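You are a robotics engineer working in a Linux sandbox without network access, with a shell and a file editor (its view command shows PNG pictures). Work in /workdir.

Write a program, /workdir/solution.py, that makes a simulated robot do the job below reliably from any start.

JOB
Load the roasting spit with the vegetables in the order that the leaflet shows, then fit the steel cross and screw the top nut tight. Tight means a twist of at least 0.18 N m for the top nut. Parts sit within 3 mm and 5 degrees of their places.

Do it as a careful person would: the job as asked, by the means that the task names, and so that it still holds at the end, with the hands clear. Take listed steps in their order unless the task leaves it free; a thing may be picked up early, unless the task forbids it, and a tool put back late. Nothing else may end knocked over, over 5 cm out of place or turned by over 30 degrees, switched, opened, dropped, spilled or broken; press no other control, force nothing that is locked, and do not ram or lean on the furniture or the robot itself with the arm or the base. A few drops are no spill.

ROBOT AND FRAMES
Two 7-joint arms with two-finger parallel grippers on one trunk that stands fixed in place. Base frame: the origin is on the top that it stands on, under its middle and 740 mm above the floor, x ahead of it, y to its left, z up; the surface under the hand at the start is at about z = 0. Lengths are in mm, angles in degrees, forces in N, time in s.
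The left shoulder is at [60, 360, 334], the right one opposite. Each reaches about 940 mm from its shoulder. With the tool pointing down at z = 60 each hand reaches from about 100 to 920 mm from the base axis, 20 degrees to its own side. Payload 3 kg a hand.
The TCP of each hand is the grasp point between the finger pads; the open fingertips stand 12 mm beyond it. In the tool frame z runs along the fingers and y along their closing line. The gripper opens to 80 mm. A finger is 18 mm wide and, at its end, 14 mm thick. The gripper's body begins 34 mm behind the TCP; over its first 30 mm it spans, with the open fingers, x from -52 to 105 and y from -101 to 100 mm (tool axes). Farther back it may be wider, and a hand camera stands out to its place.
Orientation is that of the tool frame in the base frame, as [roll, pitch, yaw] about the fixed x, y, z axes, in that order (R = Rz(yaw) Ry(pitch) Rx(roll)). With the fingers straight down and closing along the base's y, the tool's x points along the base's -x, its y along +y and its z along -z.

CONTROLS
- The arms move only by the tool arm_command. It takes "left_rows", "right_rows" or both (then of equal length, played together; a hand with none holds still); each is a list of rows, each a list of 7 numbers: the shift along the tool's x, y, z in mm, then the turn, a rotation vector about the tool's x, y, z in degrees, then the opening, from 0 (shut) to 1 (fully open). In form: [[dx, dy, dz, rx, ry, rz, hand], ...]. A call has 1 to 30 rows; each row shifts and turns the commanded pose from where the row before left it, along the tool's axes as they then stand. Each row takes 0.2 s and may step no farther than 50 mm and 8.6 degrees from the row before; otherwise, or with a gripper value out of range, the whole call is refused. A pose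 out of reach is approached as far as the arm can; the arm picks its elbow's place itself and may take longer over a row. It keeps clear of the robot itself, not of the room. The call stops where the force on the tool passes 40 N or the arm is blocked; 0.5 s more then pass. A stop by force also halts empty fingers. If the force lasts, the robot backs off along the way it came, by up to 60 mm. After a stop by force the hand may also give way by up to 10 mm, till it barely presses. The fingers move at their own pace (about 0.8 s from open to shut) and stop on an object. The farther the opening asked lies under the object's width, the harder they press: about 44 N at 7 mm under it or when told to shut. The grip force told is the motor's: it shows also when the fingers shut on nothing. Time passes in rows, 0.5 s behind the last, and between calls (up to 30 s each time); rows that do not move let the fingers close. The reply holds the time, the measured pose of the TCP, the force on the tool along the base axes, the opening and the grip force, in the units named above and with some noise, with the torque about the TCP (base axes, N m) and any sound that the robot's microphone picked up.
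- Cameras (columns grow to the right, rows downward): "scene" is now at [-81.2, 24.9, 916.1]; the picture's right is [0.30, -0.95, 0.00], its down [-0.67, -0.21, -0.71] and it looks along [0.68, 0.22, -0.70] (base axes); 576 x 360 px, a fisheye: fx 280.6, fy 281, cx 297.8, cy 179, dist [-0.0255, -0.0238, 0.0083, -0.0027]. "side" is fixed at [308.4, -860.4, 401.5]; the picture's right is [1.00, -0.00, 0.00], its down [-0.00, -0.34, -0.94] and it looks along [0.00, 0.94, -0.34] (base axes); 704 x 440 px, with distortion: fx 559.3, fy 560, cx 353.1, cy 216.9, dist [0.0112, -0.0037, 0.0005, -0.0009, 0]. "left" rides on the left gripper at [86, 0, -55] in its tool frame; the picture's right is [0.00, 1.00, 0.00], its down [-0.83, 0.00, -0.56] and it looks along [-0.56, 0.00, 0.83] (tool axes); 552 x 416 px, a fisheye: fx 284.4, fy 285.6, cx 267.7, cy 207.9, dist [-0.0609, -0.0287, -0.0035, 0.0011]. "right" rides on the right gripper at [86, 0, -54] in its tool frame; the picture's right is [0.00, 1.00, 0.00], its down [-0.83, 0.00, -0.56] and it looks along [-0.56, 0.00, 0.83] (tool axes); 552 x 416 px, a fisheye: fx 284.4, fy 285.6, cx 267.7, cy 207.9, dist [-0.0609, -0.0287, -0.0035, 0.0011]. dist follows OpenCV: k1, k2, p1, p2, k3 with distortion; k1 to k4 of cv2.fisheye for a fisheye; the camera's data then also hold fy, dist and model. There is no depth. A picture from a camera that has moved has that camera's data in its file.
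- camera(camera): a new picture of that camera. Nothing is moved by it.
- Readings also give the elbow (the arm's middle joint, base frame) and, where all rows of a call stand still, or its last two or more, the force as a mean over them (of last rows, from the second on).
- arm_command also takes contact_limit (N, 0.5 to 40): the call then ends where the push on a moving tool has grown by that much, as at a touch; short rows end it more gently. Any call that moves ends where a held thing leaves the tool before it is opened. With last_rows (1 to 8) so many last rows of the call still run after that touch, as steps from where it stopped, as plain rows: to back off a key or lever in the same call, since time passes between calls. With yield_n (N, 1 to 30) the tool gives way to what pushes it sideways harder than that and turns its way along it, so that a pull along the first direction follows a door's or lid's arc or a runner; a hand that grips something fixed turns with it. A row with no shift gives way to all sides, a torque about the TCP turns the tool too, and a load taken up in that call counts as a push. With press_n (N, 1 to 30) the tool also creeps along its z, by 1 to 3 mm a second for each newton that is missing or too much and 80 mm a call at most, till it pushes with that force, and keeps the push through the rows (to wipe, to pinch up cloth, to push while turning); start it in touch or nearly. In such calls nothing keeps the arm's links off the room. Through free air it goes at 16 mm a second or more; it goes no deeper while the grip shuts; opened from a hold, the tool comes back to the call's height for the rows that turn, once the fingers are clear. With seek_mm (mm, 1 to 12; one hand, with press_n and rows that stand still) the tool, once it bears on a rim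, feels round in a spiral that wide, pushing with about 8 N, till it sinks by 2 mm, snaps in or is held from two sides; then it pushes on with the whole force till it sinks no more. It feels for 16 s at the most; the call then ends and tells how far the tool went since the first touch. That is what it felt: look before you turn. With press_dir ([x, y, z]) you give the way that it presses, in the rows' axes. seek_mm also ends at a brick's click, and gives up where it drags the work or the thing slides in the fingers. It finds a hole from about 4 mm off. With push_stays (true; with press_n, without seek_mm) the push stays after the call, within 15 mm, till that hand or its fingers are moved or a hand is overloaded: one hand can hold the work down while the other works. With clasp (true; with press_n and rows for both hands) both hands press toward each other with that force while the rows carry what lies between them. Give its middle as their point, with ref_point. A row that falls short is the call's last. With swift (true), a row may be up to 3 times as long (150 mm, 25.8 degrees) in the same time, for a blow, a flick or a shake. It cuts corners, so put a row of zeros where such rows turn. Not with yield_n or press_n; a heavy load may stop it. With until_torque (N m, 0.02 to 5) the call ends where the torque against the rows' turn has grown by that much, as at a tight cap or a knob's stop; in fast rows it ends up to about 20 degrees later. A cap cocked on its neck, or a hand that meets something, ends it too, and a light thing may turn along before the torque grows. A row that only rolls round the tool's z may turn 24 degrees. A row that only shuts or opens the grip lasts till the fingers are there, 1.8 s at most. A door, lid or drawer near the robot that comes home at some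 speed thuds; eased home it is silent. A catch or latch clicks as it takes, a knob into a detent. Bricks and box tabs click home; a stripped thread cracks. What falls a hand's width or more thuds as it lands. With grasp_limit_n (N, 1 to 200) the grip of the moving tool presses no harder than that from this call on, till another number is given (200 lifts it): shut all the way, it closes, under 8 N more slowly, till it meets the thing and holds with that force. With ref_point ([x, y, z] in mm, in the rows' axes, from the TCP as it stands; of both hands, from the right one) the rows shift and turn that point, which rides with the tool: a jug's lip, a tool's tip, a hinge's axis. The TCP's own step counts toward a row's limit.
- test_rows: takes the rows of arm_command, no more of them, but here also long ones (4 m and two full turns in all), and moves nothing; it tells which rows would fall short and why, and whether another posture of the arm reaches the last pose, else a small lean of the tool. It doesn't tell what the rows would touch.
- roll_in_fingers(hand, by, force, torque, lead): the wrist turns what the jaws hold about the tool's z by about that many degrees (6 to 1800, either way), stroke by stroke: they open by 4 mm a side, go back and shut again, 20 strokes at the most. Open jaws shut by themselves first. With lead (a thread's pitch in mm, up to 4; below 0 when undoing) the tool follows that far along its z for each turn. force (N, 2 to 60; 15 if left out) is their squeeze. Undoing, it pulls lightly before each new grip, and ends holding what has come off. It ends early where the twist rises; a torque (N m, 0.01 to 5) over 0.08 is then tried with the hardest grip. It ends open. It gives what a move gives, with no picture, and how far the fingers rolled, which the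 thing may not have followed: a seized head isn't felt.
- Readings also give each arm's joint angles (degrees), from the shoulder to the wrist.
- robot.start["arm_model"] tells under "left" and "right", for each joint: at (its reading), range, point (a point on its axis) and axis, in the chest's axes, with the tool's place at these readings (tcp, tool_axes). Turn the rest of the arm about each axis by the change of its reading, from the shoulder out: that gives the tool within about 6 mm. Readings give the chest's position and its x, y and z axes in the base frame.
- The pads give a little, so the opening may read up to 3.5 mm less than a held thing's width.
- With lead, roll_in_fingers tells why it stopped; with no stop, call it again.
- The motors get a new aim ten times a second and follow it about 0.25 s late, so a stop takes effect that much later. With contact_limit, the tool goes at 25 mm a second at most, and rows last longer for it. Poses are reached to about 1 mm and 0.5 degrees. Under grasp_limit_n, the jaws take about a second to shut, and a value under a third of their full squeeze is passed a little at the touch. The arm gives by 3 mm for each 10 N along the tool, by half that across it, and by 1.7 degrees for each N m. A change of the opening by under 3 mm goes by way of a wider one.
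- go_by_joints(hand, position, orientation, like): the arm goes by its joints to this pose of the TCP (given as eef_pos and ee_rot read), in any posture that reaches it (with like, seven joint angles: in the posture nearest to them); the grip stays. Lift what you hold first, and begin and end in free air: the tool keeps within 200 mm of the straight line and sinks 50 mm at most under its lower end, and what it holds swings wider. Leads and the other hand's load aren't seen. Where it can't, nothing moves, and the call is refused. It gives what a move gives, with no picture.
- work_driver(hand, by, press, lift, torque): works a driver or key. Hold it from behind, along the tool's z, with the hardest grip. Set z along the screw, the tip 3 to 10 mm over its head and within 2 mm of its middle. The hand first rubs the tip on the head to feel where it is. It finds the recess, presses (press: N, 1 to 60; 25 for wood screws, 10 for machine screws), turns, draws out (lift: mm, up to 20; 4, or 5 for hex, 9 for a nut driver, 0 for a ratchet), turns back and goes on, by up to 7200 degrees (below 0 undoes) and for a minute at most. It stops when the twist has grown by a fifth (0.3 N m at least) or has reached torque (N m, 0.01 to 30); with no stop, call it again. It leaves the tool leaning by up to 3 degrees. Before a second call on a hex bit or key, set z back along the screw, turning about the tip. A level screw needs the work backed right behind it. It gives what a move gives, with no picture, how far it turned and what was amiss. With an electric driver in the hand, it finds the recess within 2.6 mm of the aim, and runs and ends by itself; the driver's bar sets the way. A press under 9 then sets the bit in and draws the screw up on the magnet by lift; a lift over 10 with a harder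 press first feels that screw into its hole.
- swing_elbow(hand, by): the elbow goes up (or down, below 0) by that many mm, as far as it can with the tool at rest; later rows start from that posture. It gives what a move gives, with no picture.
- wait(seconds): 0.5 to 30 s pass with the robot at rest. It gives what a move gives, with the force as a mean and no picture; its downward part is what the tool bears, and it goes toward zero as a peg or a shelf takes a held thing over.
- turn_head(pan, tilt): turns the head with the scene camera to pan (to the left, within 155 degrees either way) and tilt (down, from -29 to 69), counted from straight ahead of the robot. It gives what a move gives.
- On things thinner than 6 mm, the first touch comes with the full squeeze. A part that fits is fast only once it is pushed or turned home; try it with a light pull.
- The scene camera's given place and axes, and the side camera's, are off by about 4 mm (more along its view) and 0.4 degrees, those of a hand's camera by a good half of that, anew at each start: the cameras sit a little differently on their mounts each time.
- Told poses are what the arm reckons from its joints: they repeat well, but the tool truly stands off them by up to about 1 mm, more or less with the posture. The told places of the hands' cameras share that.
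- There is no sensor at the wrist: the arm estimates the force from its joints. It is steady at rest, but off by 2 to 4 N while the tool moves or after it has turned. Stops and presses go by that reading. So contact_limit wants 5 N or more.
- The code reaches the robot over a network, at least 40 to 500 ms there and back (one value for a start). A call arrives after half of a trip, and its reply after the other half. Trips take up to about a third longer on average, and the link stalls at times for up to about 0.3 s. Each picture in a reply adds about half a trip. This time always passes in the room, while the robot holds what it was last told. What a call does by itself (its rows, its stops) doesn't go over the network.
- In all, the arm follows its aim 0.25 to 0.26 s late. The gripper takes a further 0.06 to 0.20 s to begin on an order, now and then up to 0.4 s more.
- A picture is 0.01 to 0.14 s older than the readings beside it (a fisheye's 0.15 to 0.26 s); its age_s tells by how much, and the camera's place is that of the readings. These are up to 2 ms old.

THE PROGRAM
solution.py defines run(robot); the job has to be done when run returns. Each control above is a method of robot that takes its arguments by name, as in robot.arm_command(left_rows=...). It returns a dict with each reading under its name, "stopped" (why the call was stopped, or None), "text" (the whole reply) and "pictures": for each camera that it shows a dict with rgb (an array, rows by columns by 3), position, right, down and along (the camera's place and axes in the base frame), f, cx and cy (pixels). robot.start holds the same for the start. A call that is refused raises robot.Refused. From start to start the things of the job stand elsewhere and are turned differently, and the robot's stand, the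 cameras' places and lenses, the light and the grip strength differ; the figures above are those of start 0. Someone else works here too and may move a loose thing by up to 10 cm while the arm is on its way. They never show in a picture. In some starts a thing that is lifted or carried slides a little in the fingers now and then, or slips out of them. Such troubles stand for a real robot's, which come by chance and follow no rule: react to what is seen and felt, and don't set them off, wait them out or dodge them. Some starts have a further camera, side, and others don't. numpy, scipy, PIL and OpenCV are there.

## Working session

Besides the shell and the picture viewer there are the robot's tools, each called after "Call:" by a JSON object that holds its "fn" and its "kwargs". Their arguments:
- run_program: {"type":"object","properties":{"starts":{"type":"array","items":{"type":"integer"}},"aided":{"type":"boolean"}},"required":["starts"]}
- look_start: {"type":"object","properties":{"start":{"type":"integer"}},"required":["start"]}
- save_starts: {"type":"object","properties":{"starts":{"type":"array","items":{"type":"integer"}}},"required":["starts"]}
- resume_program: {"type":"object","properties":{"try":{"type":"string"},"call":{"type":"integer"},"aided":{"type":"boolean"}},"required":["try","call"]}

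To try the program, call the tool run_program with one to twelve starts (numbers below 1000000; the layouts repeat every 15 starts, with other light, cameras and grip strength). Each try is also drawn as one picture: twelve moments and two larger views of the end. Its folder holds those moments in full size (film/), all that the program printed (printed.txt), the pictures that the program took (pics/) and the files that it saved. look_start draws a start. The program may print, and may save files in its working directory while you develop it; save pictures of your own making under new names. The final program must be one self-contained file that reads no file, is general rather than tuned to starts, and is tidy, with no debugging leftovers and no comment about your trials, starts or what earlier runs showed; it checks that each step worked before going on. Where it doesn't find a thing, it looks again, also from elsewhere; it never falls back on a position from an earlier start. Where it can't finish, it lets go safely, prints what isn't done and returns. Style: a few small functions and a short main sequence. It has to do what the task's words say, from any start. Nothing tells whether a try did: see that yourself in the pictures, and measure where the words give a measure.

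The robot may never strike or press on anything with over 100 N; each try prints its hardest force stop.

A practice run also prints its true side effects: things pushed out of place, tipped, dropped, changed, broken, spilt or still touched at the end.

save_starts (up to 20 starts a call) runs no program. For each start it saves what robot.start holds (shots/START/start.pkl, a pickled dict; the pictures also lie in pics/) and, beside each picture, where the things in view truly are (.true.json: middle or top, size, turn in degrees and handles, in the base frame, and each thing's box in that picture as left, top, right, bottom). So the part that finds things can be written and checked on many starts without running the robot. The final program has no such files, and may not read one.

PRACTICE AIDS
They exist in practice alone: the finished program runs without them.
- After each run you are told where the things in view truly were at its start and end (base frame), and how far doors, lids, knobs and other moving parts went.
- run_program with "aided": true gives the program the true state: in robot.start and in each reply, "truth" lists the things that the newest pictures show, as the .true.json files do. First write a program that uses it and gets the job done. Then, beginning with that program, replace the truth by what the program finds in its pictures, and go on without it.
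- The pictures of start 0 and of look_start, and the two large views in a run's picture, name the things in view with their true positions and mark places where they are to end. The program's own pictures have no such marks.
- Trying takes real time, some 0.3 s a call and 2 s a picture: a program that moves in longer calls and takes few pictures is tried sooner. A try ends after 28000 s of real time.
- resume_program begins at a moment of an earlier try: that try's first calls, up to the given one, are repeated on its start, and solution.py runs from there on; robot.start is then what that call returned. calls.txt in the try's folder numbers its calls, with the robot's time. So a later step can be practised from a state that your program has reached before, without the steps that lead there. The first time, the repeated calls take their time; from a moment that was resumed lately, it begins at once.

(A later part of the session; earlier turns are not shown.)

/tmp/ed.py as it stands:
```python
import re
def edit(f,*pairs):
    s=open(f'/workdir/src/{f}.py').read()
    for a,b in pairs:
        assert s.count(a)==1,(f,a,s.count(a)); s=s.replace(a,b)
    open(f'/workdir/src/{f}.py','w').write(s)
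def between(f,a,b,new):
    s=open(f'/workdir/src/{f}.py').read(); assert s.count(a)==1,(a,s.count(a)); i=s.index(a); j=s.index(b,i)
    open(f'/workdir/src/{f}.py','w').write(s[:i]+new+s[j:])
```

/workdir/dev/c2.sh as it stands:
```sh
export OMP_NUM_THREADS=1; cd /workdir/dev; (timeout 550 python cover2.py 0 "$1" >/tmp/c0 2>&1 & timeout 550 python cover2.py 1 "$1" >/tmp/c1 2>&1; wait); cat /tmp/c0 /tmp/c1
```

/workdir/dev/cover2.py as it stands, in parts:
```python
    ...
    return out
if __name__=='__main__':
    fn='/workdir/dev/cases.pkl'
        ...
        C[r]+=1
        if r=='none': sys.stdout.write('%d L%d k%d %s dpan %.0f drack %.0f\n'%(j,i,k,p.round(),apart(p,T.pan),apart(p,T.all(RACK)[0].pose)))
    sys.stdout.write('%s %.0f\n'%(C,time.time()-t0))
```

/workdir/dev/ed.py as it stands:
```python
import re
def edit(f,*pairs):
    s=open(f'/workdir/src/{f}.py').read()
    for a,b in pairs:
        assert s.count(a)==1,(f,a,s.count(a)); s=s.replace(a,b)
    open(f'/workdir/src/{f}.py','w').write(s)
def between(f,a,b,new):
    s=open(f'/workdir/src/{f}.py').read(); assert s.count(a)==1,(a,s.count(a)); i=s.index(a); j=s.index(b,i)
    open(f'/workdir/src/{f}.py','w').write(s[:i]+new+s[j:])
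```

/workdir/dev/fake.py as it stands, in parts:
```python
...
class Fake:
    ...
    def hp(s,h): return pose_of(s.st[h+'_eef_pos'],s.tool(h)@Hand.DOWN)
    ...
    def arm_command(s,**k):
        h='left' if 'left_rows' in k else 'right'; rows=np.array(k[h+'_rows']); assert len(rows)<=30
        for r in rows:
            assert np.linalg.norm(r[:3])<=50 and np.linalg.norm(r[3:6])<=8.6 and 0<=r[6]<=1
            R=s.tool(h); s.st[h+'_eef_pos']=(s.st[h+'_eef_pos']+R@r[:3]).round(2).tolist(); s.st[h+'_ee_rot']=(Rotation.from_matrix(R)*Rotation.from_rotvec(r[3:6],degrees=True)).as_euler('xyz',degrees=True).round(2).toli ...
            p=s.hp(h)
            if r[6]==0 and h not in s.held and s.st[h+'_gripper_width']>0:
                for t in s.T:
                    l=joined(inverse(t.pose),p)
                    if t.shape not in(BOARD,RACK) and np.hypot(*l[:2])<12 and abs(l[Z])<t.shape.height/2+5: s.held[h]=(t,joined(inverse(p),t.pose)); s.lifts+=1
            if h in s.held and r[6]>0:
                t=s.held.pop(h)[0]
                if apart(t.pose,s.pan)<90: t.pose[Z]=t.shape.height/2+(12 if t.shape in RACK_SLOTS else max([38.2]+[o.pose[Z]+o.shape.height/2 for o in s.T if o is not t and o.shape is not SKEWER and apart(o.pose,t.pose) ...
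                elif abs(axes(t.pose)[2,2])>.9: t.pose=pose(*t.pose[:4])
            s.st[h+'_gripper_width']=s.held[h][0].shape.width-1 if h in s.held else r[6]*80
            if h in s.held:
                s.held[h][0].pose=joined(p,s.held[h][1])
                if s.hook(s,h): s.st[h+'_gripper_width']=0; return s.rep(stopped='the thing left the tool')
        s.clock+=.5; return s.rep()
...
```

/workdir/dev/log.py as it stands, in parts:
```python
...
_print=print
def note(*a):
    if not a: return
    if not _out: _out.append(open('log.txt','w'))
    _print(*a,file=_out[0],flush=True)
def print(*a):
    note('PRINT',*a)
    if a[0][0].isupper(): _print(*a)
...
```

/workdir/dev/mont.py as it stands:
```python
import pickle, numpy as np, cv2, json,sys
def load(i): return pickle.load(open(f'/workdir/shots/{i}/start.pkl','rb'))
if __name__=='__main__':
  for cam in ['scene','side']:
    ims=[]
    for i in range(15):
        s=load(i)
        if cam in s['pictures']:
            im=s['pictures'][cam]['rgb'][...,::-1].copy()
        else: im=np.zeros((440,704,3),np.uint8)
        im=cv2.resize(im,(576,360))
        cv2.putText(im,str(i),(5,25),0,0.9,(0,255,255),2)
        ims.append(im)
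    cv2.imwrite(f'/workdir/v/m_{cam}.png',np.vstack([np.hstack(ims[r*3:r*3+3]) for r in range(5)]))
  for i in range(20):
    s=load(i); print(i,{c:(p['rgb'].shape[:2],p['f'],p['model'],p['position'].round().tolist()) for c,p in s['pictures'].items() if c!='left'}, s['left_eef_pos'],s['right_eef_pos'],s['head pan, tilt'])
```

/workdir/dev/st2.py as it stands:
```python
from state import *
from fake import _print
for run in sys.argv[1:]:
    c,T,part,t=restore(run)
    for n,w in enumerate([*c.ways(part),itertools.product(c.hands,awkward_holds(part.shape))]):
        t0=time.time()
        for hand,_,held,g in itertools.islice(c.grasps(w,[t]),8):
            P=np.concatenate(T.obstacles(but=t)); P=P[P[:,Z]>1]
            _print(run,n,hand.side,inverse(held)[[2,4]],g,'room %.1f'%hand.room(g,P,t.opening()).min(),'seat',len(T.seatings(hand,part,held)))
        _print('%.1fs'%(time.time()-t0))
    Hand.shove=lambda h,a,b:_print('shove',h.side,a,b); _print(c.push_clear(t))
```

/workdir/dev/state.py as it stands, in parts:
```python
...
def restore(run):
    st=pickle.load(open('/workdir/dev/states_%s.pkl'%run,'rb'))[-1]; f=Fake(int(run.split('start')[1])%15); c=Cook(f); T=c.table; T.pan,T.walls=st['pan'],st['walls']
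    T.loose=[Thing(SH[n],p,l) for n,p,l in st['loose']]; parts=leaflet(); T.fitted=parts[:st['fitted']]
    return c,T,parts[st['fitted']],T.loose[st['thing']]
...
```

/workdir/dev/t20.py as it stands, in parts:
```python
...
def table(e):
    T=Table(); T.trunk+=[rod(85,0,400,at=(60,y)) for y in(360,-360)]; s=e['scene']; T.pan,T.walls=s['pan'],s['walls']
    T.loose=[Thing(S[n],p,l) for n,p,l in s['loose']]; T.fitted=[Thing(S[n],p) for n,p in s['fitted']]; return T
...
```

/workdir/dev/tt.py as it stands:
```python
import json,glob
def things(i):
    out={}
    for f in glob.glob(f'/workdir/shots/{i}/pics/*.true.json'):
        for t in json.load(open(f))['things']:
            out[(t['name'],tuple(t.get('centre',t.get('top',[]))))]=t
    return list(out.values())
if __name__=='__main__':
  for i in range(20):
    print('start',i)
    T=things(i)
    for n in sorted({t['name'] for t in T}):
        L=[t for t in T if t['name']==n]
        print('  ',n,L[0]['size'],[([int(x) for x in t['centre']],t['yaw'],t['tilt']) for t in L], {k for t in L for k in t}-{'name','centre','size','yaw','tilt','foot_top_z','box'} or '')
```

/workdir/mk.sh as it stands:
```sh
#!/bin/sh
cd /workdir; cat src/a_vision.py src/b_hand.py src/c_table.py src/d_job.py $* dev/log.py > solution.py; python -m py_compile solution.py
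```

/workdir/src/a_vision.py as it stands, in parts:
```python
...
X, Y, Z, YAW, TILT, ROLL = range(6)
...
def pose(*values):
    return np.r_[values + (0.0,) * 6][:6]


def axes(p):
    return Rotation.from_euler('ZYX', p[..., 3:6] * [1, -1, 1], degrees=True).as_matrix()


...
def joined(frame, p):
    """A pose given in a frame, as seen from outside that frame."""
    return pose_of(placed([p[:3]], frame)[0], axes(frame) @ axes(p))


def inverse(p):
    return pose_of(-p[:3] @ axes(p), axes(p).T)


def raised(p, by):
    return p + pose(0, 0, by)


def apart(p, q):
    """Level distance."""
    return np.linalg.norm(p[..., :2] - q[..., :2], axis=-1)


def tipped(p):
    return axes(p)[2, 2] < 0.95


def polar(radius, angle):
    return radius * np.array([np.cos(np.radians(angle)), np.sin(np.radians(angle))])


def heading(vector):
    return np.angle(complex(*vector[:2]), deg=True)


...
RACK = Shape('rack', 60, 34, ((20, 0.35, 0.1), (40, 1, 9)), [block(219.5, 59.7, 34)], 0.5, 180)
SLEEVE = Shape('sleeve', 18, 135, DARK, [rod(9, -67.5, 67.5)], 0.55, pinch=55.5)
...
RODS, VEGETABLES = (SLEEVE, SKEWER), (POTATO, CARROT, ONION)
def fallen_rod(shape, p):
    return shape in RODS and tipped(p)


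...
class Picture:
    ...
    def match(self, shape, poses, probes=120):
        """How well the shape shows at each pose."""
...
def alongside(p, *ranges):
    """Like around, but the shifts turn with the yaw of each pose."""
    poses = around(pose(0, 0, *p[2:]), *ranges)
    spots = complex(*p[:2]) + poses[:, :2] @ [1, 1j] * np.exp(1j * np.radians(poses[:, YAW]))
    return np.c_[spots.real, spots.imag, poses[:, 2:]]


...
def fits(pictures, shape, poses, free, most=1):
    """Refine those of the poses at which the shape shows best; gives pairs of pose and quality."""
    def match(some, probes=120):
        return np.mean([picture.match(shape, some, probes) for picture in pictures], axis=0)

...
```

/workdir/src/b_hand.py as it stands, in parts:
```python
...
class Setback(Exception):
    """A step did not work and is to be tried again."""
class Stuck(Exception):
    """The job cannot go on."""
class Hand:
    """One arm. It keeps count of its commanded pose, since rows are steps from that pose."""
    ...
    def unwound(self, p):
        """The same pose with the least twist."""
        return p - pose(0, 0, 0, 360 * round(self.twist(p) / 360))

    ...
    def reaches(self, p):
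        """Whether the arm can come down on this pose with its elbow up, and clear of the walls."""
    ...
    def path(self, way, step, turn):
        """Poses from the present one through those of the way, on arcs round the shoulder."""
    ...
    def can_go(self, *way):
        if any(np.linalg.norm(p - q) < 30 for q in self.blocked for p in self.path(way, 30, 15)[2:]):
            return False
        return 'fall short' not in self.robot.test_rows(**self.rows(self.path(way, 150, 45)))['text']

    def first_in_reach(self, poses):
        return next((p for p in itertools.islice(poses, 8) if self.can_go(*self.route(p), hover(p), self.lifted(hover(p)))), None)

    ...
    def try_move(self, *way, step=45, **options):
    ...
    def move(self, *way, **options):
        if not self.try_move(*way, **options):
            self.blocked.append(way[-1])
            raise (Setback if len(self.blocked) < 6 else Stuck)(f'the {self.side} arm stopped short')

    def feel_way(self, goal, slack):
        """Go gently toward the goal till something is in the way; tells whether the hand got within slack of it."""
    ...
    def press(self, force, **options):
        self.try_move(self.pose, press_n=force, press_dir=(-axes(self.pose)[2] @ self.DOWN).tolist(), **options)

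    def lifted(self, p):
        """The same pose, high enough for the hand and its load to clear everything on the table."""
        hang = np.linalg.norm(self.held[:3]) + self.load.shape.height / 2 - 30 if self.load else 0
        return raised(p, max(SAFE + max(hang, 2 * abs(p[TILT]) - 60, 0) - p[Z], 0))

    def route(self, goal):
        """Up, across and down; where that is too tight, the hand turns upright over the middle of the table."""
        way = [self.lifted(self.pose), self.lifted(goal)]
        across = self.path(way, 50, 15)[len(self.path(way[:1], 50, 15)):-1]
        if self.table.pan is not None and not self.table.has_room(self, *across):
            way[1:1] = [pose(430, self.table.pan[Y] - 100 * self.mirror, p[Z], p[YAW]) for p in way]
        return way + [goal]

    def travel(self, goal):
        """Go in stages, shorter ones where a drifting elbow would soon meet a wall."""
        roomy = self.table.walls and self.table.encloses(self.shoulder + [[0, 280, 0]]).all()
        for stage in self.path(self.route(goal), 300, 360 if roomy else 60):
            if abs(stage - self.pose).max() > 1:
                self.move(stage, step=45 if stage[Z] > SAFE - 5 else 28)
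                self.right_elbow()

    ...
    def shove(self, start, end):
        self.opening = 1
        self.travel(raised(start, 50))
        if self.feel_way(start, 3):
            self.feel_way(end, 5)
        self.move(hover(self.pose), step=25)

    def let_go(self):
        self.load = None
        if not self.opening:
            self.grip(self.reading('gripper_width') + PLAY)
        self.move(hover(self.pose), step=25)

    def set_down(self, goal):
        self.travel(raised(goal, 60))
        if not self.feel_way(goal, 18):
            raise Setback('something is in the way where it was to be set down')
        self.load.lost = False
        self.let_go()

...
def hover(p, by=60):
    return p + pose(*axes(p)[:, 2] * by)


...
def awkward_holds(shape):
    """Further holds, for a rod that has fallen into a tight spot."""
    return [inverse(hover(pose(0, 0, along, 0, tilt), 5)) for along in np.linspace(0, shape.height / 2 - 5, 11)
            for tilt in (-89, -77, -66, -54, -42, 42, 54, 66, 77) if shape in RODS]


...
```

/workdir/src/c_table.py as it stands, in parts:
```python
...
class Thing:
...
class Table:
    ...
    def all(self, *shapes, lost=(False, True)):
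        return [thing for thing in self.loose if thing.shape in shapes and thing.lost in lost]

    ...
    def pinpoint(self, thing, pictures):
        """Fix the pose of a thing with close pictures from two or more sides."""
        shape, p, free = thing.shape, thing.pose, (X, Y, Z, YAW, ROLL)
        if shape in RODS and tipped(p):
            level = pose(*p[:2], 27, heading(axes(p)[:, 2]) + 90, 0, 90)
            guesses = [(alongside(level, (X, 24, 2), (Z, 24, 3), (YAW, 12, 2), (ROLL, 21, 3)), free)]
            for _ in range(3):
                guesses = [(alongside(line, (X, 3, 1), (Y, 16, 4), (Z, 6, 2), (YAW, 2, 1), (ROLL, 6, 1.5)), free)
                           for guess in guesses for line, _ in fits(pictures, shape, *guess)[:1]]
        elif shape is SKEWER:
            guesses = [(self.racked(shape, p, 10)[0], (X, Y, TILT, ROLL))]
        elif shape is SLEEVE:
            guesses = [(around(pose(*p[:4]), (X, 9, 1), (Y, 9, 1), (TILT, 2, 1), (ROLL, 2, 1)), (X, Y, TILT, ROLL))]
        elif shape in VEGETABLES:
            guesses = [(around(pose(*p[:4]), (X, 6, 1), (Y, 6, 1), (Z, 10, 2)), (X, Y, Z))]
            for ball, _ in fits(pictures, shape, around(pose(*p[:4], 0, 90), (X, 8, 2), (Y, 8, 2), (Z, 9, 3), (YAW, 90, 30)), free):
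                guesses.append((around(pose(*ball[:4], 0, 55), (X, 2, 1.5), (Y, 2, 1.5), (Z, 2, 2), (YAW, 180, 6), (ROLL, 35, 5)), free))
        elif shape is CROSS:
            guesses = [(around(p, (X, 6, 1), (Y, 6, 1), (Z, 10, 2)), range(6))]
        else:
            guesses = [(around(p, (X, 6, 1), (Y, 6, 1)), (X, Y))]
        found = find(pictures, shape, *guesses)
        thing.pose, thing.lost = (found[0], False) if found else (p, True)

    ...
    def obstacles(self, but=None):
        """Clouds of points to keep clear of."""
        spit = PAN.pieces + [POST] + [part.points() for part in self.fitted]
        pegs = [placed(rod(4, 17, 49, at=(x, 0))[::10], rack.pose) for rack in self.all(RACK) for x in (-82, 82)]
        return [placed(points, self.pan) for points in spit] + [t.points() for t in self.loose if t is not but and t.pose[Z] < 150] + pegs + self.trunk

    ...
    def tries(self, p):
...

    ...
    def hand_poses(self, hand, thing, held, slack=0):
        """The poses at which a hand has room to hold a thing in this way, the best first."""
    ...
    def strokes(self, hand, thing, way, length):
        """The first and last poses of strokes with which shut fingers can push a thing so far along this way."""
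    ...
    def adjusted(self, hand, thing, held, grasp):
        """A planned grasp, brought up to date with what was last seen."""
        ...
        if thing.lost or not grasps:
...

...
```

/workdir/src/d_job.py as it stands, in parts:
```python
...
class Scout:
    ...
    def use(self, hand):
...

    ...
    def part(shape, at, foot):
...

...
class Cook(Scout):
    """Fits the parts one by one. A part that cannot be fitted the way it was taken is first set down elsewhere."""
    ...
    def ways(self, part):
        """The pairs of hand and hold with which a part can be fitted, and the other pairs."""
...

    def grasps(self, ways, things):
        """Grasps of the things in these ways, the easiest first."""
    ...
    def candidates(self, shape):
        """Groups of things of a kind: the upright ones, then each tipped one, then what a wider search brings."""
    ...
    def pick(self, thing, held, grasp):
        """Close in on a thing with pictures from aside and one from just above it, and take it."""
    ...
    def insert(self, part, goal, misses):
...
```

Call:
{"fn": "run_program", "kwargs": {"starts": [7], "aided": true}}

```text
start 7: the program ran to its end; ended at 666 s after 345 calls; force stops 0; side effects: none; picture: runs/031_start7/film.png
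truly, at the start (base frame, mm): spit pan middle [318.0, 265.0, 88.0], turned -92.0 degrees; post sleeve middle [431.0, -64.0, 101.0], turned -88.0 degrees; skewer middle [426.0, 102.0, 81.0], turned -88.0 degrees; new potato middle [229.0, 459.0, 27.0], turned -72.0 degrees; carrot chunk middle [300.0, 478.0, 22.0], turned -72.0 degrees; red onion middle [371.0, 498.0, 25.0], turned -72.0 degrees; skewer middle [428.0, 62.0, 81.0], turned -88.0 degrees; red onion middle [343.0, 568.0, 25.0], turned 8.0 degrees; carrot chunk middle [271.0, 549.0, 22.0], turned 8.0 degrees; new potato middle [200.0, 529.0, 27.0], turned 8.0 degrees; skewer middle [429.0, 22.0, 81.0], turned -88.0 degrees; new potato middle [183.0, 603.0, 27.0], turned 88.0 degrees; carrot chunk middle [254.0, 623.0, 22.0], turned 88.0 degrees; red onion middle [326.0, 642.0, 25.0], turned 88.0 degrees; skewer middle [431.0, -18.0, 81.0], turned -88.0 degrees; red onion middle [297.0, 713.0, 25.0], turned 168.0 degrees
truly, at the end (base frame, mm): spit pan middle [318.0, 265.0, 88.0], turned -92.0 degrees; post sleeve middle [360.0, -81.0, 9.0], turned 49.0 degrees; skewer middle [206.0, -116.0, 3.0], turned 91.0 degrees; new potato middle [229.0, 459.0, 27.0], turned -72.0 degrees; carrot chunk middle [300.0, 478.0, 22.0], turned -72.0 degrees; red onion middle [371.0, 498.0, 25.0], turned -72.0 degrees; skewer middle [428.0, 60.0, 81.0], turned -88.0 degrees; red onion middle [343.0, 568.0, 25.0], turned 8.0 degrees; carrot chunk middle [271.0, 549.0, 22.0], turned 8.0 degrees; new potato middle [200.0, 529.0, 27.0], turned 8.0 degrees; skewer middle [430.0, 20.0, 81.0], turned -88.0 degrees; new potato middle [183.0, 603.0, 27.0], turned 88.0 degrees; carrot chunk middle [254.0, 623.0, 22.0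], turned 88.0 degrees; red onion middle [326.0, 642.0, 25.0], turned 88.0 degrees; skewer middle [431.0, -19.0, 81.0], turned -88.0 degrees; red onion middle [297.0, 713.0, 25.0], turned 168.0 degrees
laid [ 208.1 -127.4    4.    90.1    0.    90. ] False [('skewer', [207.0, -127.0, 3.0], 90)]
touch [ 247.9 -128.8   18.2  -89.9    0.1    0.2] [-0.2, 2.4, 2.6]
pressed [ 247.9 -129.1   18.2  -89.9    0.1    0.2] [-0.9, 2.2, 8.1]
dragged [ 288.  -129.1   18.2  -89.9    0.2    0.2] [-1.9, 0.7, 8.1] None
skewer 40 0 (0, 40) [('skewer', [245.0, -127.0, 3.0], 90)]
seen [ 244.1 -126.8    5.    90.1    0.    90. ] False
touch [ 284.2 -120.8   18.1  -89.9    0.    -0. ] [-0.9, 1.9, 3.2]
pressed [ 284.2 -123.1   18.1  -89.8    0.1    0. ] [-1.2, -0.3, 8.0]
dragged [ 244.5 -123.    18.   -89.8    0.2    0. ] [2.3, 1.7, 7.3] None
skewer 40 6 (0, -40) [('skewer', [206.0, -127.0, 3.0], 90)]
seen [ 208.1 -126.7    5.    90.1    0.    90. ] False
touch [ 168.2 -126.8   18.   -89.9    0.1    0. ] [-0.1, 1.3, 4.7]
pressed [ 168.2 -127.1   18.   -89.9    0.1    0. ] [-0.1, -0.8, 6.1]
dragged [168.3 -97.1  12.2 -89.9   0.1   0. ] [1.3, 2.4, 7.5] None
skewer 40 0 (30, 0) [('skewer', [206.0, -116.0, 3.0], 90)]
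seen [ 208.1 -116.7    5.    91.1    0.    90. ] False
laid [348.9 -95.9  11.   47.    0.   90. ] False [('sleeve', [349.0, -96.0, 9.0], 90), ('skewer', [206.0, -116.0, 3.0], 90)]
touch [319.7 -68.5  28.4  47.1   0.    0. ] [0.7, -1.3, 4.0]
pressed [319.8 -68.5  28.6  47.2   0.    0. ] [1.2, -3.5, 8.7]
dragged [349.  -95.5  28.9  47.2   0.1   0. ] [-0.7, 1.4, 6.7] None
sleeve 40 0 (0, 40) [('sleeve', [377.0, -118.0, 9.0], 90), ('skewer', [206.0, -116.0, 3.0], 90)]
seen [ 377.5 -118.     9.    47.     0.    88.5] False
touch [352.9 -86.3  29.8  47.    0.    0.2] [1.7, 0.6, 0.2]
pressed [352.9 -86.3  29.8  47.   -0.    0.2] [-1.3, -0.9, 11.9]
dragged [323.8 -59.   29.8  47.    0.    0.2] [1.9, -1.7, 8.1] None
sleeve 40 6 (0, -40) [('sleeve', [351.0, -91.0, 9.0], 90), ('skewer', [206.0, -116.0, 3.0], 90)]
seen [352.3 -92.2   9.   47.    0.   90. ] False
touch [324.5 -65.2  29.9  46.8   0.1  -0.3] [1.2, 0.6, -0.4]
pressed [324.6 -65.1  29.9  46.8   0.1  -0.3] [0.3, -2.2, 10.6]
dragged [345.  -43.3  23.8  46.8   0.1  -0.3] [0.3, -0.4, -0.4] None
sleeve 40 0 (30, 0) [('sleeve', [360.0, -81.0, 9.0], 90), ('skewer', [206.0, -116.0, 3.0], 90)]
seen [361.5 -81.6  10.   49.    0.   90. ] False
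```

```bash
cd /workdir && python - <<'E'
import sys; sys.path.insert(0,'/workdir/dev')
from ed import *
between('b_hand','    def shove(self','    def let_go(self','''    def drag(self, start, end):
        """Press on what lies under the first pose with shut fingers, and draw it along to the second."""
        self.opening = 1
        self.travel(hover(start))
        if self.feel_way(start, 25):
            self.press(8)
            self.try_move(self.pose + end - start, step=5, press_n=8)
        self.move(hover(self.pose), step=25)

''')
between('c_table','    def strokes(self','    def adjusted(self','''    def strokes(self, hand, thing, shift):
        """The poses from which shut fingers have room to drag a lying rod lengthwise by this shift, the best first."""
        points, body, options = np.concatenate(self.obstacles(but=thing)), thing.points(), []
        level, way = self.level(body).min(), shift / np.linalg.norm(shift)
        track = np.linspace(body + shift[:3] / 4, body + shift[:3], 30)[..., :2]
        if KDTree(points[points[:, Z] > body[:, Z].max() - thing.shape.width / 2, :2]).query(track)[0].min() > 1:
            for along, aside, turn in itertools.product((-60, -30, 0, 30, 60), (-5, 0, 5), range(0, 360, 15)):
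                start = pose(*thing.pose[:2], level + thing.shape.width + 12, heading(way) + turn)
                start = hand.unwound(start + along * way + aside * pose(-way[Y], way[X]))
                if hand.reaches(start) and hand.reaches(start + shift) and not self.tries(start):
                    room = min(hand.room(p, points[points[:, Z] > level + 1], 0).min() for p in np.linspace(start, start + shift, 6))
                    options += [(abs(aside) / 2 - min(room, 10), start)] * bool(room > 1)
        return [p for _, p in sorted(options, key=lambda option: option[0])]

''')
between('d_job','    def choose(self','    def pick(self','''    def first_grasp(self, ways, things):
        for hand, thing, held, grasp in self.grasps(ways, things):
            if self.table.tries(grasp) < 3 and self.use(hand).can_go(*hand.route(hover(grasp)), grasp, hand.lifted(grasp)):
                return thing, held, grasp
        return None

    def choose(self, part):
        for things in filter(None, self.candidates(part.shape)):
            direct, others = self.ways(part)
            choice = self.first_grasp(direct, things) or self.first_grasp(others, things)
            if not choice and fallen_rod(part.shape, things[0].pose):
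                self.drag_clear(things[0], direct + others)
                choice = self.first_grasp(itertools.product(self.hands, awkward_holds(part.shape)), things)
            if choice:
                return choice
        raise Stuck(f'no {part.shape.name} is to be found within reach')

    def drag_clear(self, thing, ways):
        """Where there is room to, drag a fallen rod to a place where it can be taken, and begin anew."""
        for length in 30, -30, 60, -60, 100, -100:
            shift = pose(*polar(length, heading(axes(thing.pose)[:, 2])))
            if any(self.grasps(ways, [Thing(thing.shape, thing.pose + 0.85 * shift)])):
                for hand in self.hand, self.parked:
                    for start in self.table.strokes(hand, thing, shift)[:3]:
                        if self.use(hand).can_go(*hand.route(start), start + shift, hand.lifted(start + shift)):
                            note('DRAG', hand.side, thing.pose, start, shift)
                            self.table.tried.append(start)
                            thing.pose = thing.pose + shift
                            hand.drag(start, start + shift)
                            raise Setback('it had to be dragged clear first')

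''')
E
./mk.sh; cd dev; python - <<'E'
s=open('cover2.py').read()
i=s.index("        r=next("); j=s.index("        if r=='none': sys.stdout.write('%d L")
s=s[:i]+"        r=verdict(c,part,t); C[r]+=1\n"+s[j:]
s=s.replace("if __name__","""def verdict(c,part,t):
    a,b=c.ways(part)
    if any(c.grasps(a+b,[t])): return 'plain'
    r='awk' if any(c.grasps(itertools.product(c.hands,awkward_holds(part.shape)),[t])) else ''
    P=np.concatenate(c.table.obstacles(but=t)); P=P[P[:,Z]>1]
    Hand.drag=lambda h,a,b:sys.stdout.write('  drag %s %s %s room %.1f\\n'%(h.side,a.round(),(b-a)[:2].round(),min(h.room(p,P,0).min() for p in np.linspace(a,b,20))))
    try: c.drag_clear(t,a+b)
    except Setback: r+='drag'
    return r or 'none'
if __name__""")
open('cover2.py','w').write(s)
open('st2.py','w').write("from state import *\nfrom cover2 import verdict\nfor run in sys.argv[1:]:\n    c,T,part,t=restore(run); sys.stdout.write(verdict(c,part,t)+'\\n')\n")
E
sh c2.sh "[18,32,42,60,90,104,128,152,1,13,15,23,41,51,57,83,87,93,97,103,113,131,137]"; python st2.py 027_start73 027_start82
```

```text
  drag left [ 493. -235.   30. -184.    0.    0.] [ 13. -27.] room 2.7
42 L6 k1 [ 480. -221.    3.  190.    0.   90.] dpan 244 drack 86
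  drag left [ 358. -254.   30.  -14.    0.    0.] [-24. -97.] room 5.4
  drag right [ 392. -360.   18.    1.    0.    0.] [   2. -100.] room 2.0
  drag left [198.   6.  18.  -3.   0.   0.] [-22. -20.] room 12.9
  drag left [ 375.   75.   18. -190.    0.    0.] [-5. 60.] room 2.0
57 L0 k2 [313.  -5.  23. -47.   0.  96.] dpan 31 drack 312
  drag left [ 380. -200.   30.  -17.    0.    0.] [ 1. 30.] room 10.6
113 L2 k1 [ 476. -245.    3.  182.    0.   90.] dpan 260 drack 62
  drag right [ 474. -359.   18.    5.    0.    0.] [  2. -30.] room 1.8
Counter({'drag': 5, 'none': 3, 'awkdrag': 2, 'awk': 2}) 193
  drag left [ 379. -286.   18.   19.    0.    0.] [-20.  57.] room 3.6
  drag left [ 408. -181.   18. -204.    0.    0.] [12. 27.] room 2.0
104 L0 k2 [302.   1.  15.   1.   0.  90.] dpan 23 drack 322
  drag left [ 349. -329.   30.    1.    0.    0.] [  1. -30.] room 10.2
  drag right [ 443. -398.   18.   -9.    0.    0.] [ -5. -30.] room 13.0
Counter({'awk': 3, 'plain': 3, 'awkdrag': 2, 'drag': 2, 'none': 1}) 132
  drag left [ 360.   81.   18. -152.    0.    0.] [  6. -29.] room 8.1
awkdrag
none
```

```bash
cd /workdir && python - <<'E'
import re,glob
for d in ['runs/031_start7','runs/030_start9','runs/027_start72','runs/027_start83']:
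    L=[(int(m[1]),int(m[2]),int(m[3])) for l in open(d+'/log.txt') if (m:=re.match(r'\s+#(\d+) (\d+)s/(\d+)',l))]
    print(d,L[-1],[(b[0],b[2]-a[2]) for a,b in zip(L,L[1:]) if b[2]-a[2]>25])
E
ls -l --time-style=+%T runs/027_start*/film.png runs/03*/film.png runs/029*/film.png | awk '{print $6,$7}'
```

```text
runs/031_start7 (344, 665, 1201) [(172, 28), (202, 27), (251, 30)]
runs/030_start9 (109, 204, 467) [(57, 32)]
runs/027_start72 (597, 1070, 1778) [(587, 149), (588, 144), (589, 91)]
runs/027_start83 (767, 1418, 2296) [(755, 148), (756, 187), (757, 116)]
00:00:00 runs/027_start72/film.png
00:00:00 runs/027_start73/film.png
00:00:00 runs/027_start74/film.png
00:00:00 runs/027_start75/film.png
00:00:00 runs/027_start76/film.png
00:00:00 runs/027_start77/film.png
00:00:00 runs/027_start78/film.png
00:00:00 runs/027_start79/film.png
00:00:00 runs/027_start80/film.png
00:00:00 runs/027_start81/film.png
00:00:00 runs/027_start82/film.png
00:00:00 runs/027_start83/film.png
00:00:00 runs/029_start9/film.png
00:00:00 runs/030_start9/film.png
00:00:00 runs/031_start7/film.png
```

```bash
cd /workdir && cat > dev/plan_tight.py <<'E'


# ---- development: rods let fall into tight spots
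_leaflet=leaflet
leaflet=lambda:_leaflet()[:3]
_S={}
_deliver=Cook.deliver
def _tight(self,part,misses):
    T,h,sh,k=self.table,self.hand,part.shape,len(self.table.fitted)
    if not _S:
        r=_S['r']=np.random.default_rng(int(self.robot.start['pictures']['scene']['rgb'].sum()))
        _S['plan']=[{0:'rack',2:'pan'},{1:'rack',2:'pan'},{1:'pan',2:'rack'},{0:'pan',1:'rack'}][r.integers(4)]
    r=_S['r']; kind=_S['plan'].pop(k,None)
    if not kind: return _deliver(self,part,misses)
    O=np.concatenate(T.obstacles(but=h.load)); tree=KDTree(O[O[:,Z]>5,:2])
    def poses():
        for _ in range(300):
            g=sh.width/2+r.uniform(3,12); s=r.choice([1,-1])
            if kind=='rack': R=T.all(RACK)[0].pose; mid=joined(R,pose(r.uniform(-35,35),r.choice([1,-1])*(30+g)))[:2]; d=R[YAW]+90-90*s
            else: b=r.uniform(0,360); mid=T.pan[:2]+polar(99+g,b)+polar(r.uniform(-12,12),b+90); d=b+90*s
            line=mid+np.linspace(-80,80,60)[:,None]*polar(1,d)
            if tree.query(line)[0].min()<sh.width/2+2 or line[:,0].min()<150: continue
            p=joined(pose(*(mid-polar(sh.height/2+4,d)),2,d,-14),pose(0,0,sh.height/2))
            yield from T.hand_poses(h,Thing(sh,p),h.held)[:1]
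    p=h.first_in_reach(poses()); note('INJECT',k,kind,p)
    if p is None: return _deliver(self,part,misses)
    t=h.load; _S['k']=k; h.set_down(p); t.lost=True
    raise Setback('it slipped out (injected)')
Cook.deliver=_tight
_cand=Cook.candidates
def _fallen_only(self,shape):
    for g in _cand(self,shape): yield [t for t in g if tipped(t.pose) or _S.get('k')!=len(self.table.fitted) or shape is SLEEVE]
Cook.candidates=_fallen_only
_fit=Cook.fit
def _go_on(self,part):
    try: _fit(self,part)
    except Stuck as e:
        print('FAILED',e); raise
Cook.fit=_go_on
E
./mk.sh dev/plan_tight.py; cd dev; python - <<'E'
s=open('fake.py').read()
s=s.replace("""                if apart(t.pose,s.pan)<90:""","""                if t.shape in RODS and abs(axes(t.pose)[2,2])<.98:
                    a=axes(t.pose)[:,2]; a=a*(1 if a[2]>=0 else -1); d=heading(a); t.pose=pose(*(t.pose[:2]-a[:2]*t.shape.height/2+polar(t.shape.height/2,d)),t.shape.width/2,d+90,0,90); _print('   lies',t.pose)
                elif apart(t.pose,s.pan)<90:""")
s=s.replace("""            p=s.hp(h)
            if r[6]==0""","""            p=s.hp(h)
            if 'press_n' in k and 0<r[6]<.02:
                for t in s.T:
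                    l=joined(inverse(t.pose),raised(p,-12-t.shape.width/2))
                    if t.shape in RODS and np.hypot(*l[:2])<10 and abs(l[Z])<75: t.pose[:3]+=R@r[:3]
            if r[6]==0""")
open('fake.py','w').write(s)
E
export OMP_NUM_THREADS=1; (timeout 400 python fake.py 3 2>&1 | cut -c1-150 > /tmp/f9 & timeout 400 python fake.py 7 2>&1 | cut -c1-150 >/tmp/f7; wait); cat /tmp/f9 /tmp/f7; grep -h "^[A-QS-Z]\|^inspected" /tmp/fk/log3.txt /tmp/fk/log7.txt | cut -c1-170
```

```text
   lies [394.   -8.9   3.   -2.2   0.   90. ]
   lies [258.1 126.9   3.  -89.8   0.   90. ]
   lies [ 356.8 -272.3    3.   188.9    0.    90. ]
FAILED no skewer is to be found within reach
Stopped: no skewer is to be found within reach. Not fitted: skewer
layout 3 clock 407 lifts 5 cpu 254
   lies [469.9  46.1   3.  183.    0.   90. ]
FAILED no skewer is to be found within reach
Stopped: no skewer is to be found within reach. Not fitted: skewer, skewer
layout 7 clock 242 lifts 2 cpu 156
PICK sleeve right [ 410.8 -334.9  101.5  -81.    -0.1   -0.1] [ 410.9 -335.   162.    69.     0.1    0.1] [  0.    0.  -60.5   0.    0.    0. ]
INSERT sleeve right [287. -13. 147.  84.   0.   0.] [ -0.    0.  -60.4   0.   -0.    0. ]
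PICK skewer right [ 385.1 -169.9   81.   -81.     1.     1.1] [ 383.8 -169.   141.    99.    -1.    -1.1] [  0.   0. -60.   0.   0.   0.]
INJECT 1 pan [395.7  33.5 132.9  41.6   9.9  10. ]
PRINT skewer: it slipped out (injected)
inspected [393.9  -7.9   3.   -2.5   0.   90. ] False 4
DRAG right [393.9  -7.9   3.   -2.5   0.   90. ] [397.6 -38.1  18.  177.5   0.    0. ] [ 1.3 30.   0.   0.   0.   0. ]
PRINT skewer: it had to be dragged clear first
inspected [395.2  22.    3.   -1.5   0.   90. ] False 4
PICK skewer right [395.2  22.    3.   -1.5   0.   90. ] [396.9  79.5  13.9  88.3 -30.    0. ] [-47.6   0.  -32.5  -0.  -60.   -0. ]
SET DOWN [316.6 127.   13.9   0.  -30.    0. ]
inspected [259. 127.   3.  90.   0.  90.] False 4
PICK skewer right [259. 127.   3.  90.   0.  90.] [316.  132.2  13.7 185.2  26.    0. ] [ 49.4   0.  -29.1   0.   64.    0. ]
SHOWN [ 46.7   0.  -34.7   0.   64.    0. ] [0. 0. 0. 0. 0. 0.] 0.9715053621130681
INSERT skewer right [324.9  43.9 144.7  69.  -64.    0. ] [ 46.7   0.  -34.7   0.   64.    0. ]
PICK skewer right [ 393.2 -209.2   81.   -81.     0.5   -0.3] [ 393.4 -208.7  141.    39.    -0.5   -0.2] [  0.   0. -60.   0.   0.   0.]
INJECT 2 rack [ 363.4 -314.2  132.9    9.    -0.   -14. ]
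PRINT skewer: it slipped out (injected)
inspected [ 357.9 -273.     3.     9.     0.    90. ] False 4
inspected [ 357.3 -271.9    3.     9.     0.    90. ] False 4
inspected [ 357.9 -270.8    1.     9.     0.    90. ] False 4
inspected [ 357.9 -272.3    3.     9.     0.    90. ] False 4
PRINT FAILED no skewer is to be found within reach
PRINT Stopped: no skewer is to be found within reach. Not fitted: skewer
PICK sleeve right [434.3 -61.8 101.5 -87.   -0.1  -0.1] [434.3 -61.9 162.   63.    0.1   0.1] [  0.    0.  -60.5   0.    0.    0. ]
INSERT sleeve right [318. 265. 147.  88.   0.   0.] [  0.    0.  -60.4   0.   -0.    0. ]
PICK skewer right [432.4 -14.6  81.  -87.    0.9   1.2] [431.1 -13.8 141.   93.   -0.9  -1.2] [  0.   0. -60.   0.   0.   0.]
INJECT 1 rack [472.    4.  132.9   3.   -0.  -14. ]
PRINT skewer: it slipped out (injected)
inspected [470.2  49.5   3.    2.5   0.   90. ] True 4
inspected [472.6  37.7   7.    2.5   0.   91.5] False 4
inspected [256.7  42.9   3.  -55.    0.   90. ] True 4
inspected [471.4  47.    6.    2.5   0.   91.5] False 4
inspected [251.6  41.8   3.  -52.5   0.   90. ] True 4
PRINT FAILED no skewer is to be found within reach
PRINT Stopped: no skewer is to be found within reach. Not fitted: skewer, skewer
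```

```bash
cd /workdir && python - <<'E'
import sys; sys.path.insert(0,'/workdir/dev')
from ed import *
between('c_table','    def strokes(self','    def adjusted(self','''    def strokes(self, hand, thing, shift):
        """The poses from which shut fingers have room to drag a lying rod lengthwise by this shift, the best first."""
        points, body = np.concatenate(self.obstacles(but=thing)), thing.points()
        level, track = self.level(body).min(), np.linspace(body + shift[:3] / 4, body + shift[:3], 30)[..., :2]
        points = points[points[:, Z] > level + 1]
        if KDTree(points[points[:, Z] > body[:, Z].max() - thing.shape.width / 2, :2]).query(track)[0].min() < 1:
            return
        middle = pose(*thing.pose[:2], level + thing.shape.width + 12, heading(shift))
        stances = (0, 0, 5), (-4, 0, 5), (4, 0, 5), (-5, 0, 1), (5, 0, 1), (-5, 8, 1)
        for (aside, tilt, margin), along, turn in itertools.product(stances, (30, 60, 0, -30, -60), range(0, 360, 15)):
            start = hand.unwound(joined(joined(middle, pose(along, 0, 0, turn)), pose(aside, 0, 0, 0, tilt)))
            stroke = np.linspace(start, start + shift, 6)
            if not self.tries(start) and all(hand.room(p, points, 0).min() > margin and hand.reaches(p) for p in stroke):
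                yield start

''')
edit('c_table',('''                           for guess in guesses for line, _ in fits(pictures, shape, *guess)[:1]]
''','''                           for guess in guesses for line, _ in fits(pictures, shape, *guess)[:1]]
            for line in [poses.mean(axis=0) for poses, _ in guesses]:
                flat = pose(*line[:2], self.level(line[None])[0] + shape.width / 2, line[YAW], 0, 90)
                guesses.insert(0, (alongside(flat, (X, 8, 0.5), (Y, 16, 4), (YAW, 2, 0.5)), free))
'''),('            level = pose(*p[:2], 27, heading','            rough = pose(*p[:2], 27, heading'),('alongside(level, (X','alongside(rough, (X'))
s=open('dev/plan_tight.py').read()
s=s.replace("[:3]\n","[:5]\n",1).replace("[{0:'rack',2:'pan'},{1:'rack',2:'pan'},{1:'pan',2:'rack'},{0:'pan',1:'rack'}][r.integers(4)]","[{0:'rack',1:'pan'},{4:'rack'},{4:'pan'},{0:'pan',1:'pan'},{4:'rack'}][r.integers(5)]; note('PLAN',_S['plan'])")
s=s.replace("    try: _fit(self,part)\n","    if _S and not _S['plan']: return\n    try: _fit(self,part)\n")
open('dev/plan_tight.py','w').write(s)
E
./mk.sh dev/plan_tight.py; cd dev; export OMP_NUM_THREADS=1; (timeout 300 python fake.py 3 2>&1 | cut -c1-150 > /tmp/f9 & timeout 300 python fake.py 7 2>&1 | cut -c1-150 >/tmp/f7; wait); cat /tmp/f9 /tmp/f7; grep -h "^[A-QS-Z]\|^inspected" /tmp/fk/log3.txt /tmp/fk/log7.txt | grep -v "^INSERT" | cut -c1-170
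```

```text
   lies [394.   -9.    3.   -2.3   0.   90. ]
Traceback (most recent call last):
  File "/workdir/dev/fake.py", line 82, in <module>
    try: run(f)
         ~~~^^^
  File "/workdir/solution.py", line 1301, in run
    try: _run(r)
         ~~~~^^^
  File "/workdir/solution.py", line 1222, in run
    cook.fit(part)
    ~~~~~~~~^^^^^^
  File "/workdir/solution.py", line 1263, in _go_on
    try: _fit(self,part)
         ~~~~^^^^^^^^^^^
  File "/workdir/solution.py", line 1089, in fit
    self.pick(*self.choose(part))
               ~~~~~~~~~~~^^^^^^
  File "/workdir/solution.py", line 1132, in choose
    self.drag_clear(things[0], direct + others)
    ~~~~~~~~~~~~~~~^^^^^^^^^^^^^^^^^^^^^^^^^^^^
  File "/workdir/solution.py", line 1144, in drag_clear
    for start in self.table.strokes(hand, thing, shift)[:3]:
                 ~~~~~~~~~~~~~~~~~~~~~~~~~~~~~~~~~~~~~~^^^^
TypeError: 'generator' object is not subscriptable
   lies [399.4 340.9   3.   35.3   0.   90. ]
Traceback (most recent call last):
  File "/workdir/dev/fake.py", line 82, in <module>
    try: run(f)
         ~~~^^^
  File "/workdir/solution.py", line 1301, in run
    try: _run(r)
         ~~~~^^^
  File "/workdir/solution.py", line 1222, in run
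    cook.fit(part)
    ~~~~~~~~^^^^^^
  File "/workdir/solution.py", line 1263, in _go_on
    try: _fit(self,part)
         ~~~~^^^^^^^^^^^
  File "/workdir/solution.py", line 1089, in fit
    self.pick(*self.choose(part))
               ~~~~~~~~~~~^^^^^^
  File "/workdir/solution.py", line 1132, in choose
    self.drag_clear(things[0], direct + others)
    ~~~~~~~~~~~~~~~^^^^^^^^^^^^^^^^^^^^^^^^^^^^
  File "/workdir/solution.py", line 1144, in drag_clear
    for start in self.table.strokes(hand, thing, shift)[:3]:
                 ~~~~~~~~~~~~~~~~~~~~~~~~~~~~~~~~~~~~~~^^^^
TypeError: 'generator' object is not subscriptable
PICK sleeve right [ 410.8 -334.9  101.5  -81.    -0.1   -0.1] [ 410.9 -335.   162.    69.     0.1    0.1] [  0.    0.  -60.5   0.    0.    0. ]
PLAN {4: 'pan'}
PICK skewer right [ 385.1 -169.9   81.   -81.     1.     1.1] [ 383.8 -169.1  141.    99.    -1.    -1.1] [  0.   0. -60.   0.   0.   0.]
PICK skewer right [ 393.2 -209.3   81.   -81.     0.5   -0.5] [ 393.6 -208.7  141.    39.    -0.7   -0.2] [  0.   0. -60.   0.   0.   0.]
PICK skewer right [ 397.6 -248.9   81.   -81.     0.9    1.3] [ 396.2 -248.2  141.    99.    -0.9   -1.3] [  0.   0. -60.   0.   0.   0.]
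PICK skewer right [ 403.5 -288.3   81.   -81.     0.8    1.1] [ 402.3 -287.6  141.    24.     0.9   -1.1] [  0.   0. -60.   0.   0.   0.]
INJECT 4 pan [395.8  33.6 133.   41.6   9.8  10. ]
PRINT skewer: it slipped out (injected)
inspected [393.9  -8.    3.   -2.    0.   90. ] False 4
PICK sleeve right [434.3 -61.8 101.5 -87.   -0.1  -0.1] [434.4 -62.  162.   63.    0.1   0.2] [  0.    0.  -60.5   0.    0.    0. ]
PLAN {4: 'pan'}
PICK skewer right [432.4 -14.6  81.  -87.    0.9   1.2] [431.1 -13.8 141.   93.   -0.9  -1.2] [  0.   0. -60.   0.   0.   0.]
PICK skewer right [429.3  25.3  81.  -87.    0.8   0.8] [428.4  26.1 141.   93.   -0.8  -0.8] [  0.   0. -60.   0.   0.   0.]
PICK skewer right [427.   65.1  81.  -86.9   0.9   0.7] [426.2  66.  141.   93.1  -0.9  -0.7] [  0.   0. -60.   0.   0.   0.]
PICK skewer left [425.9 106.1  81.  -86.9   0.2   1.5] [424.4 106.2 141.  -86.9   0.2   1.5] [  0.   0. -60.   0.   0.   0.]
INJECT 4 pan [374.9 375.3 132.9 -85.4 -12.1  -7.1]
PRINT skewer: it slipped out (injected)
inspected [399.  341.6   3.   35.5   0.   90. ] False 4
```

```bash
cd /workdir && python - <<'E'
import sys; sys.path.insert(0,'/workdir/dev')
from ed import *
edit('d_job',('in self.table.strokes(hand, thing, shift)[:3]:','in itertools.islice(self.table.strokes(hand, thing, shift), 6):'))
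E
./mk.sh dev/plan_tight.py; cd dev; export OMP_NUM_THREADS=1; (timeout 330 python fake.py 3 1 2>&1 | cut -c1-150 > /tmp/f9 & timeout 330 python fake.py 7 5 2>&1 | cut -c1-150 >/tmp/f7; wait); cat /tmp/f9 /tmp/f7; for i in 3 7 1 5; do awk '/^INJECT/{f=1} f' /tmp/fk/log$i.txt | grep -h "^[A-QS-Z]\|^inspected" | cut -c1-170; done
```

```text
   lies [393.9  -8.9   3.   -2.5   0.   90. ]
   lies [398.1 127.1   3.  269.9   0.   90. ]
Done: the spit is loaded and its nut is tight.
layout 3 clock 380 lifts 7 cpu 128
Done: the spit is loaded and its nut is tight.
layout 1 clock 68 lifts 0 cpu 21
   lies [399.4 340.9   3.   35.4   0.   90. ]
Done: the spit is loaded and its nut is tight.
layout 7 clock 327 lifts 6 cpu 98
Done: the spit is loaded and its nut is tight.
layout 5 clock 66 lifts 0 cpu 24
INJECT 4 pan [395.8  33.6 133.   41.6   9.8  10. ]
PRINT skewer: it slipped out (injected)
inspected [393.9  -7.9   3.   -2.5   0.   90. ] False 4
DRAG right [393.9  -7.9   3.   -2.5   0.   90. ] [397.6 -38.1  18.  177.5   0.    0. ] [ 1.3 30.   0.   0.   0.   0. ]
PRINT skewer: it had to be dragged clear first
inspected [395.3  22.    3.   -2.    0.   90. ] False 4
PICK skewer right [395.3  22.    3.   -2.    0.   90. ] [397.   79.5  13.9  88.3 -30.    0. ] [-47.6   0.  -32.5  -0.  -60.   -0. ]
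SET DOWN [456.5 127.   14.    0.  -30.    0. ]
inspected [399. 126.   3.  90.   0.  90.] False 4
PICK skewer left [399. 126.   3.  90.   0.  90.] [ 456.2  126.    13.7 -180.    26.     0. ] [ 49.4   0.  -29.1   0.   64.    0. ]
SHOWN [ 46.7   0.  -34.7   0.   64.    0. ] [ 1.   0.  -1.   0.  -0.2  0. ] 0.9578299200414011
INSERT skewer left [338.5 -57.3 146.1 -66.  -63.8   0. ] [ 47.6   0.  -35.9   0.   63.8   0. ]
PRINT Done: the spit is loaded and its nut is tight.
INJECT 4 pan [374.9 375.3 132.9 -85.4 -12.1  -7.1]
PRINT skewer: it slipped out (injected)
inspected [399.4 341.9   3.   35.5   0.   90. ] False 4
DRAG left [399.4 341.9   3.   35.5   0.   90. ] [ 368.6  393.6   18.  -144.5    0.     0. ] [ 17.4 -24.4   0.    0.    0.    0. ]
PRINT skewer: it had to be dragged clear first
inspected [416.4 317.2   3.   35.    0.   90. ] False 4
PICK skewer left [416.4 317.2   3.   35.    0.   90. ] [453.9 271.8  13.6 -50.4 -50.   -0. ] [-35.4   0.  -47.1  -0.  -40.   -0. ]
SHOWN [-29.7   0.  -51.9   0.  -40.    0. ] [ 0.   0.   0.   0.  -0.2  0. ] 0.943603036471714
INSERT skewer left [ 368.2  222.2  146.4 -182.    40.3    0. ] [-29.9   0.  -51.8   0.  -40.3   0. ]
PRINT Done: the spit is loaded and its nut is tight.
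```

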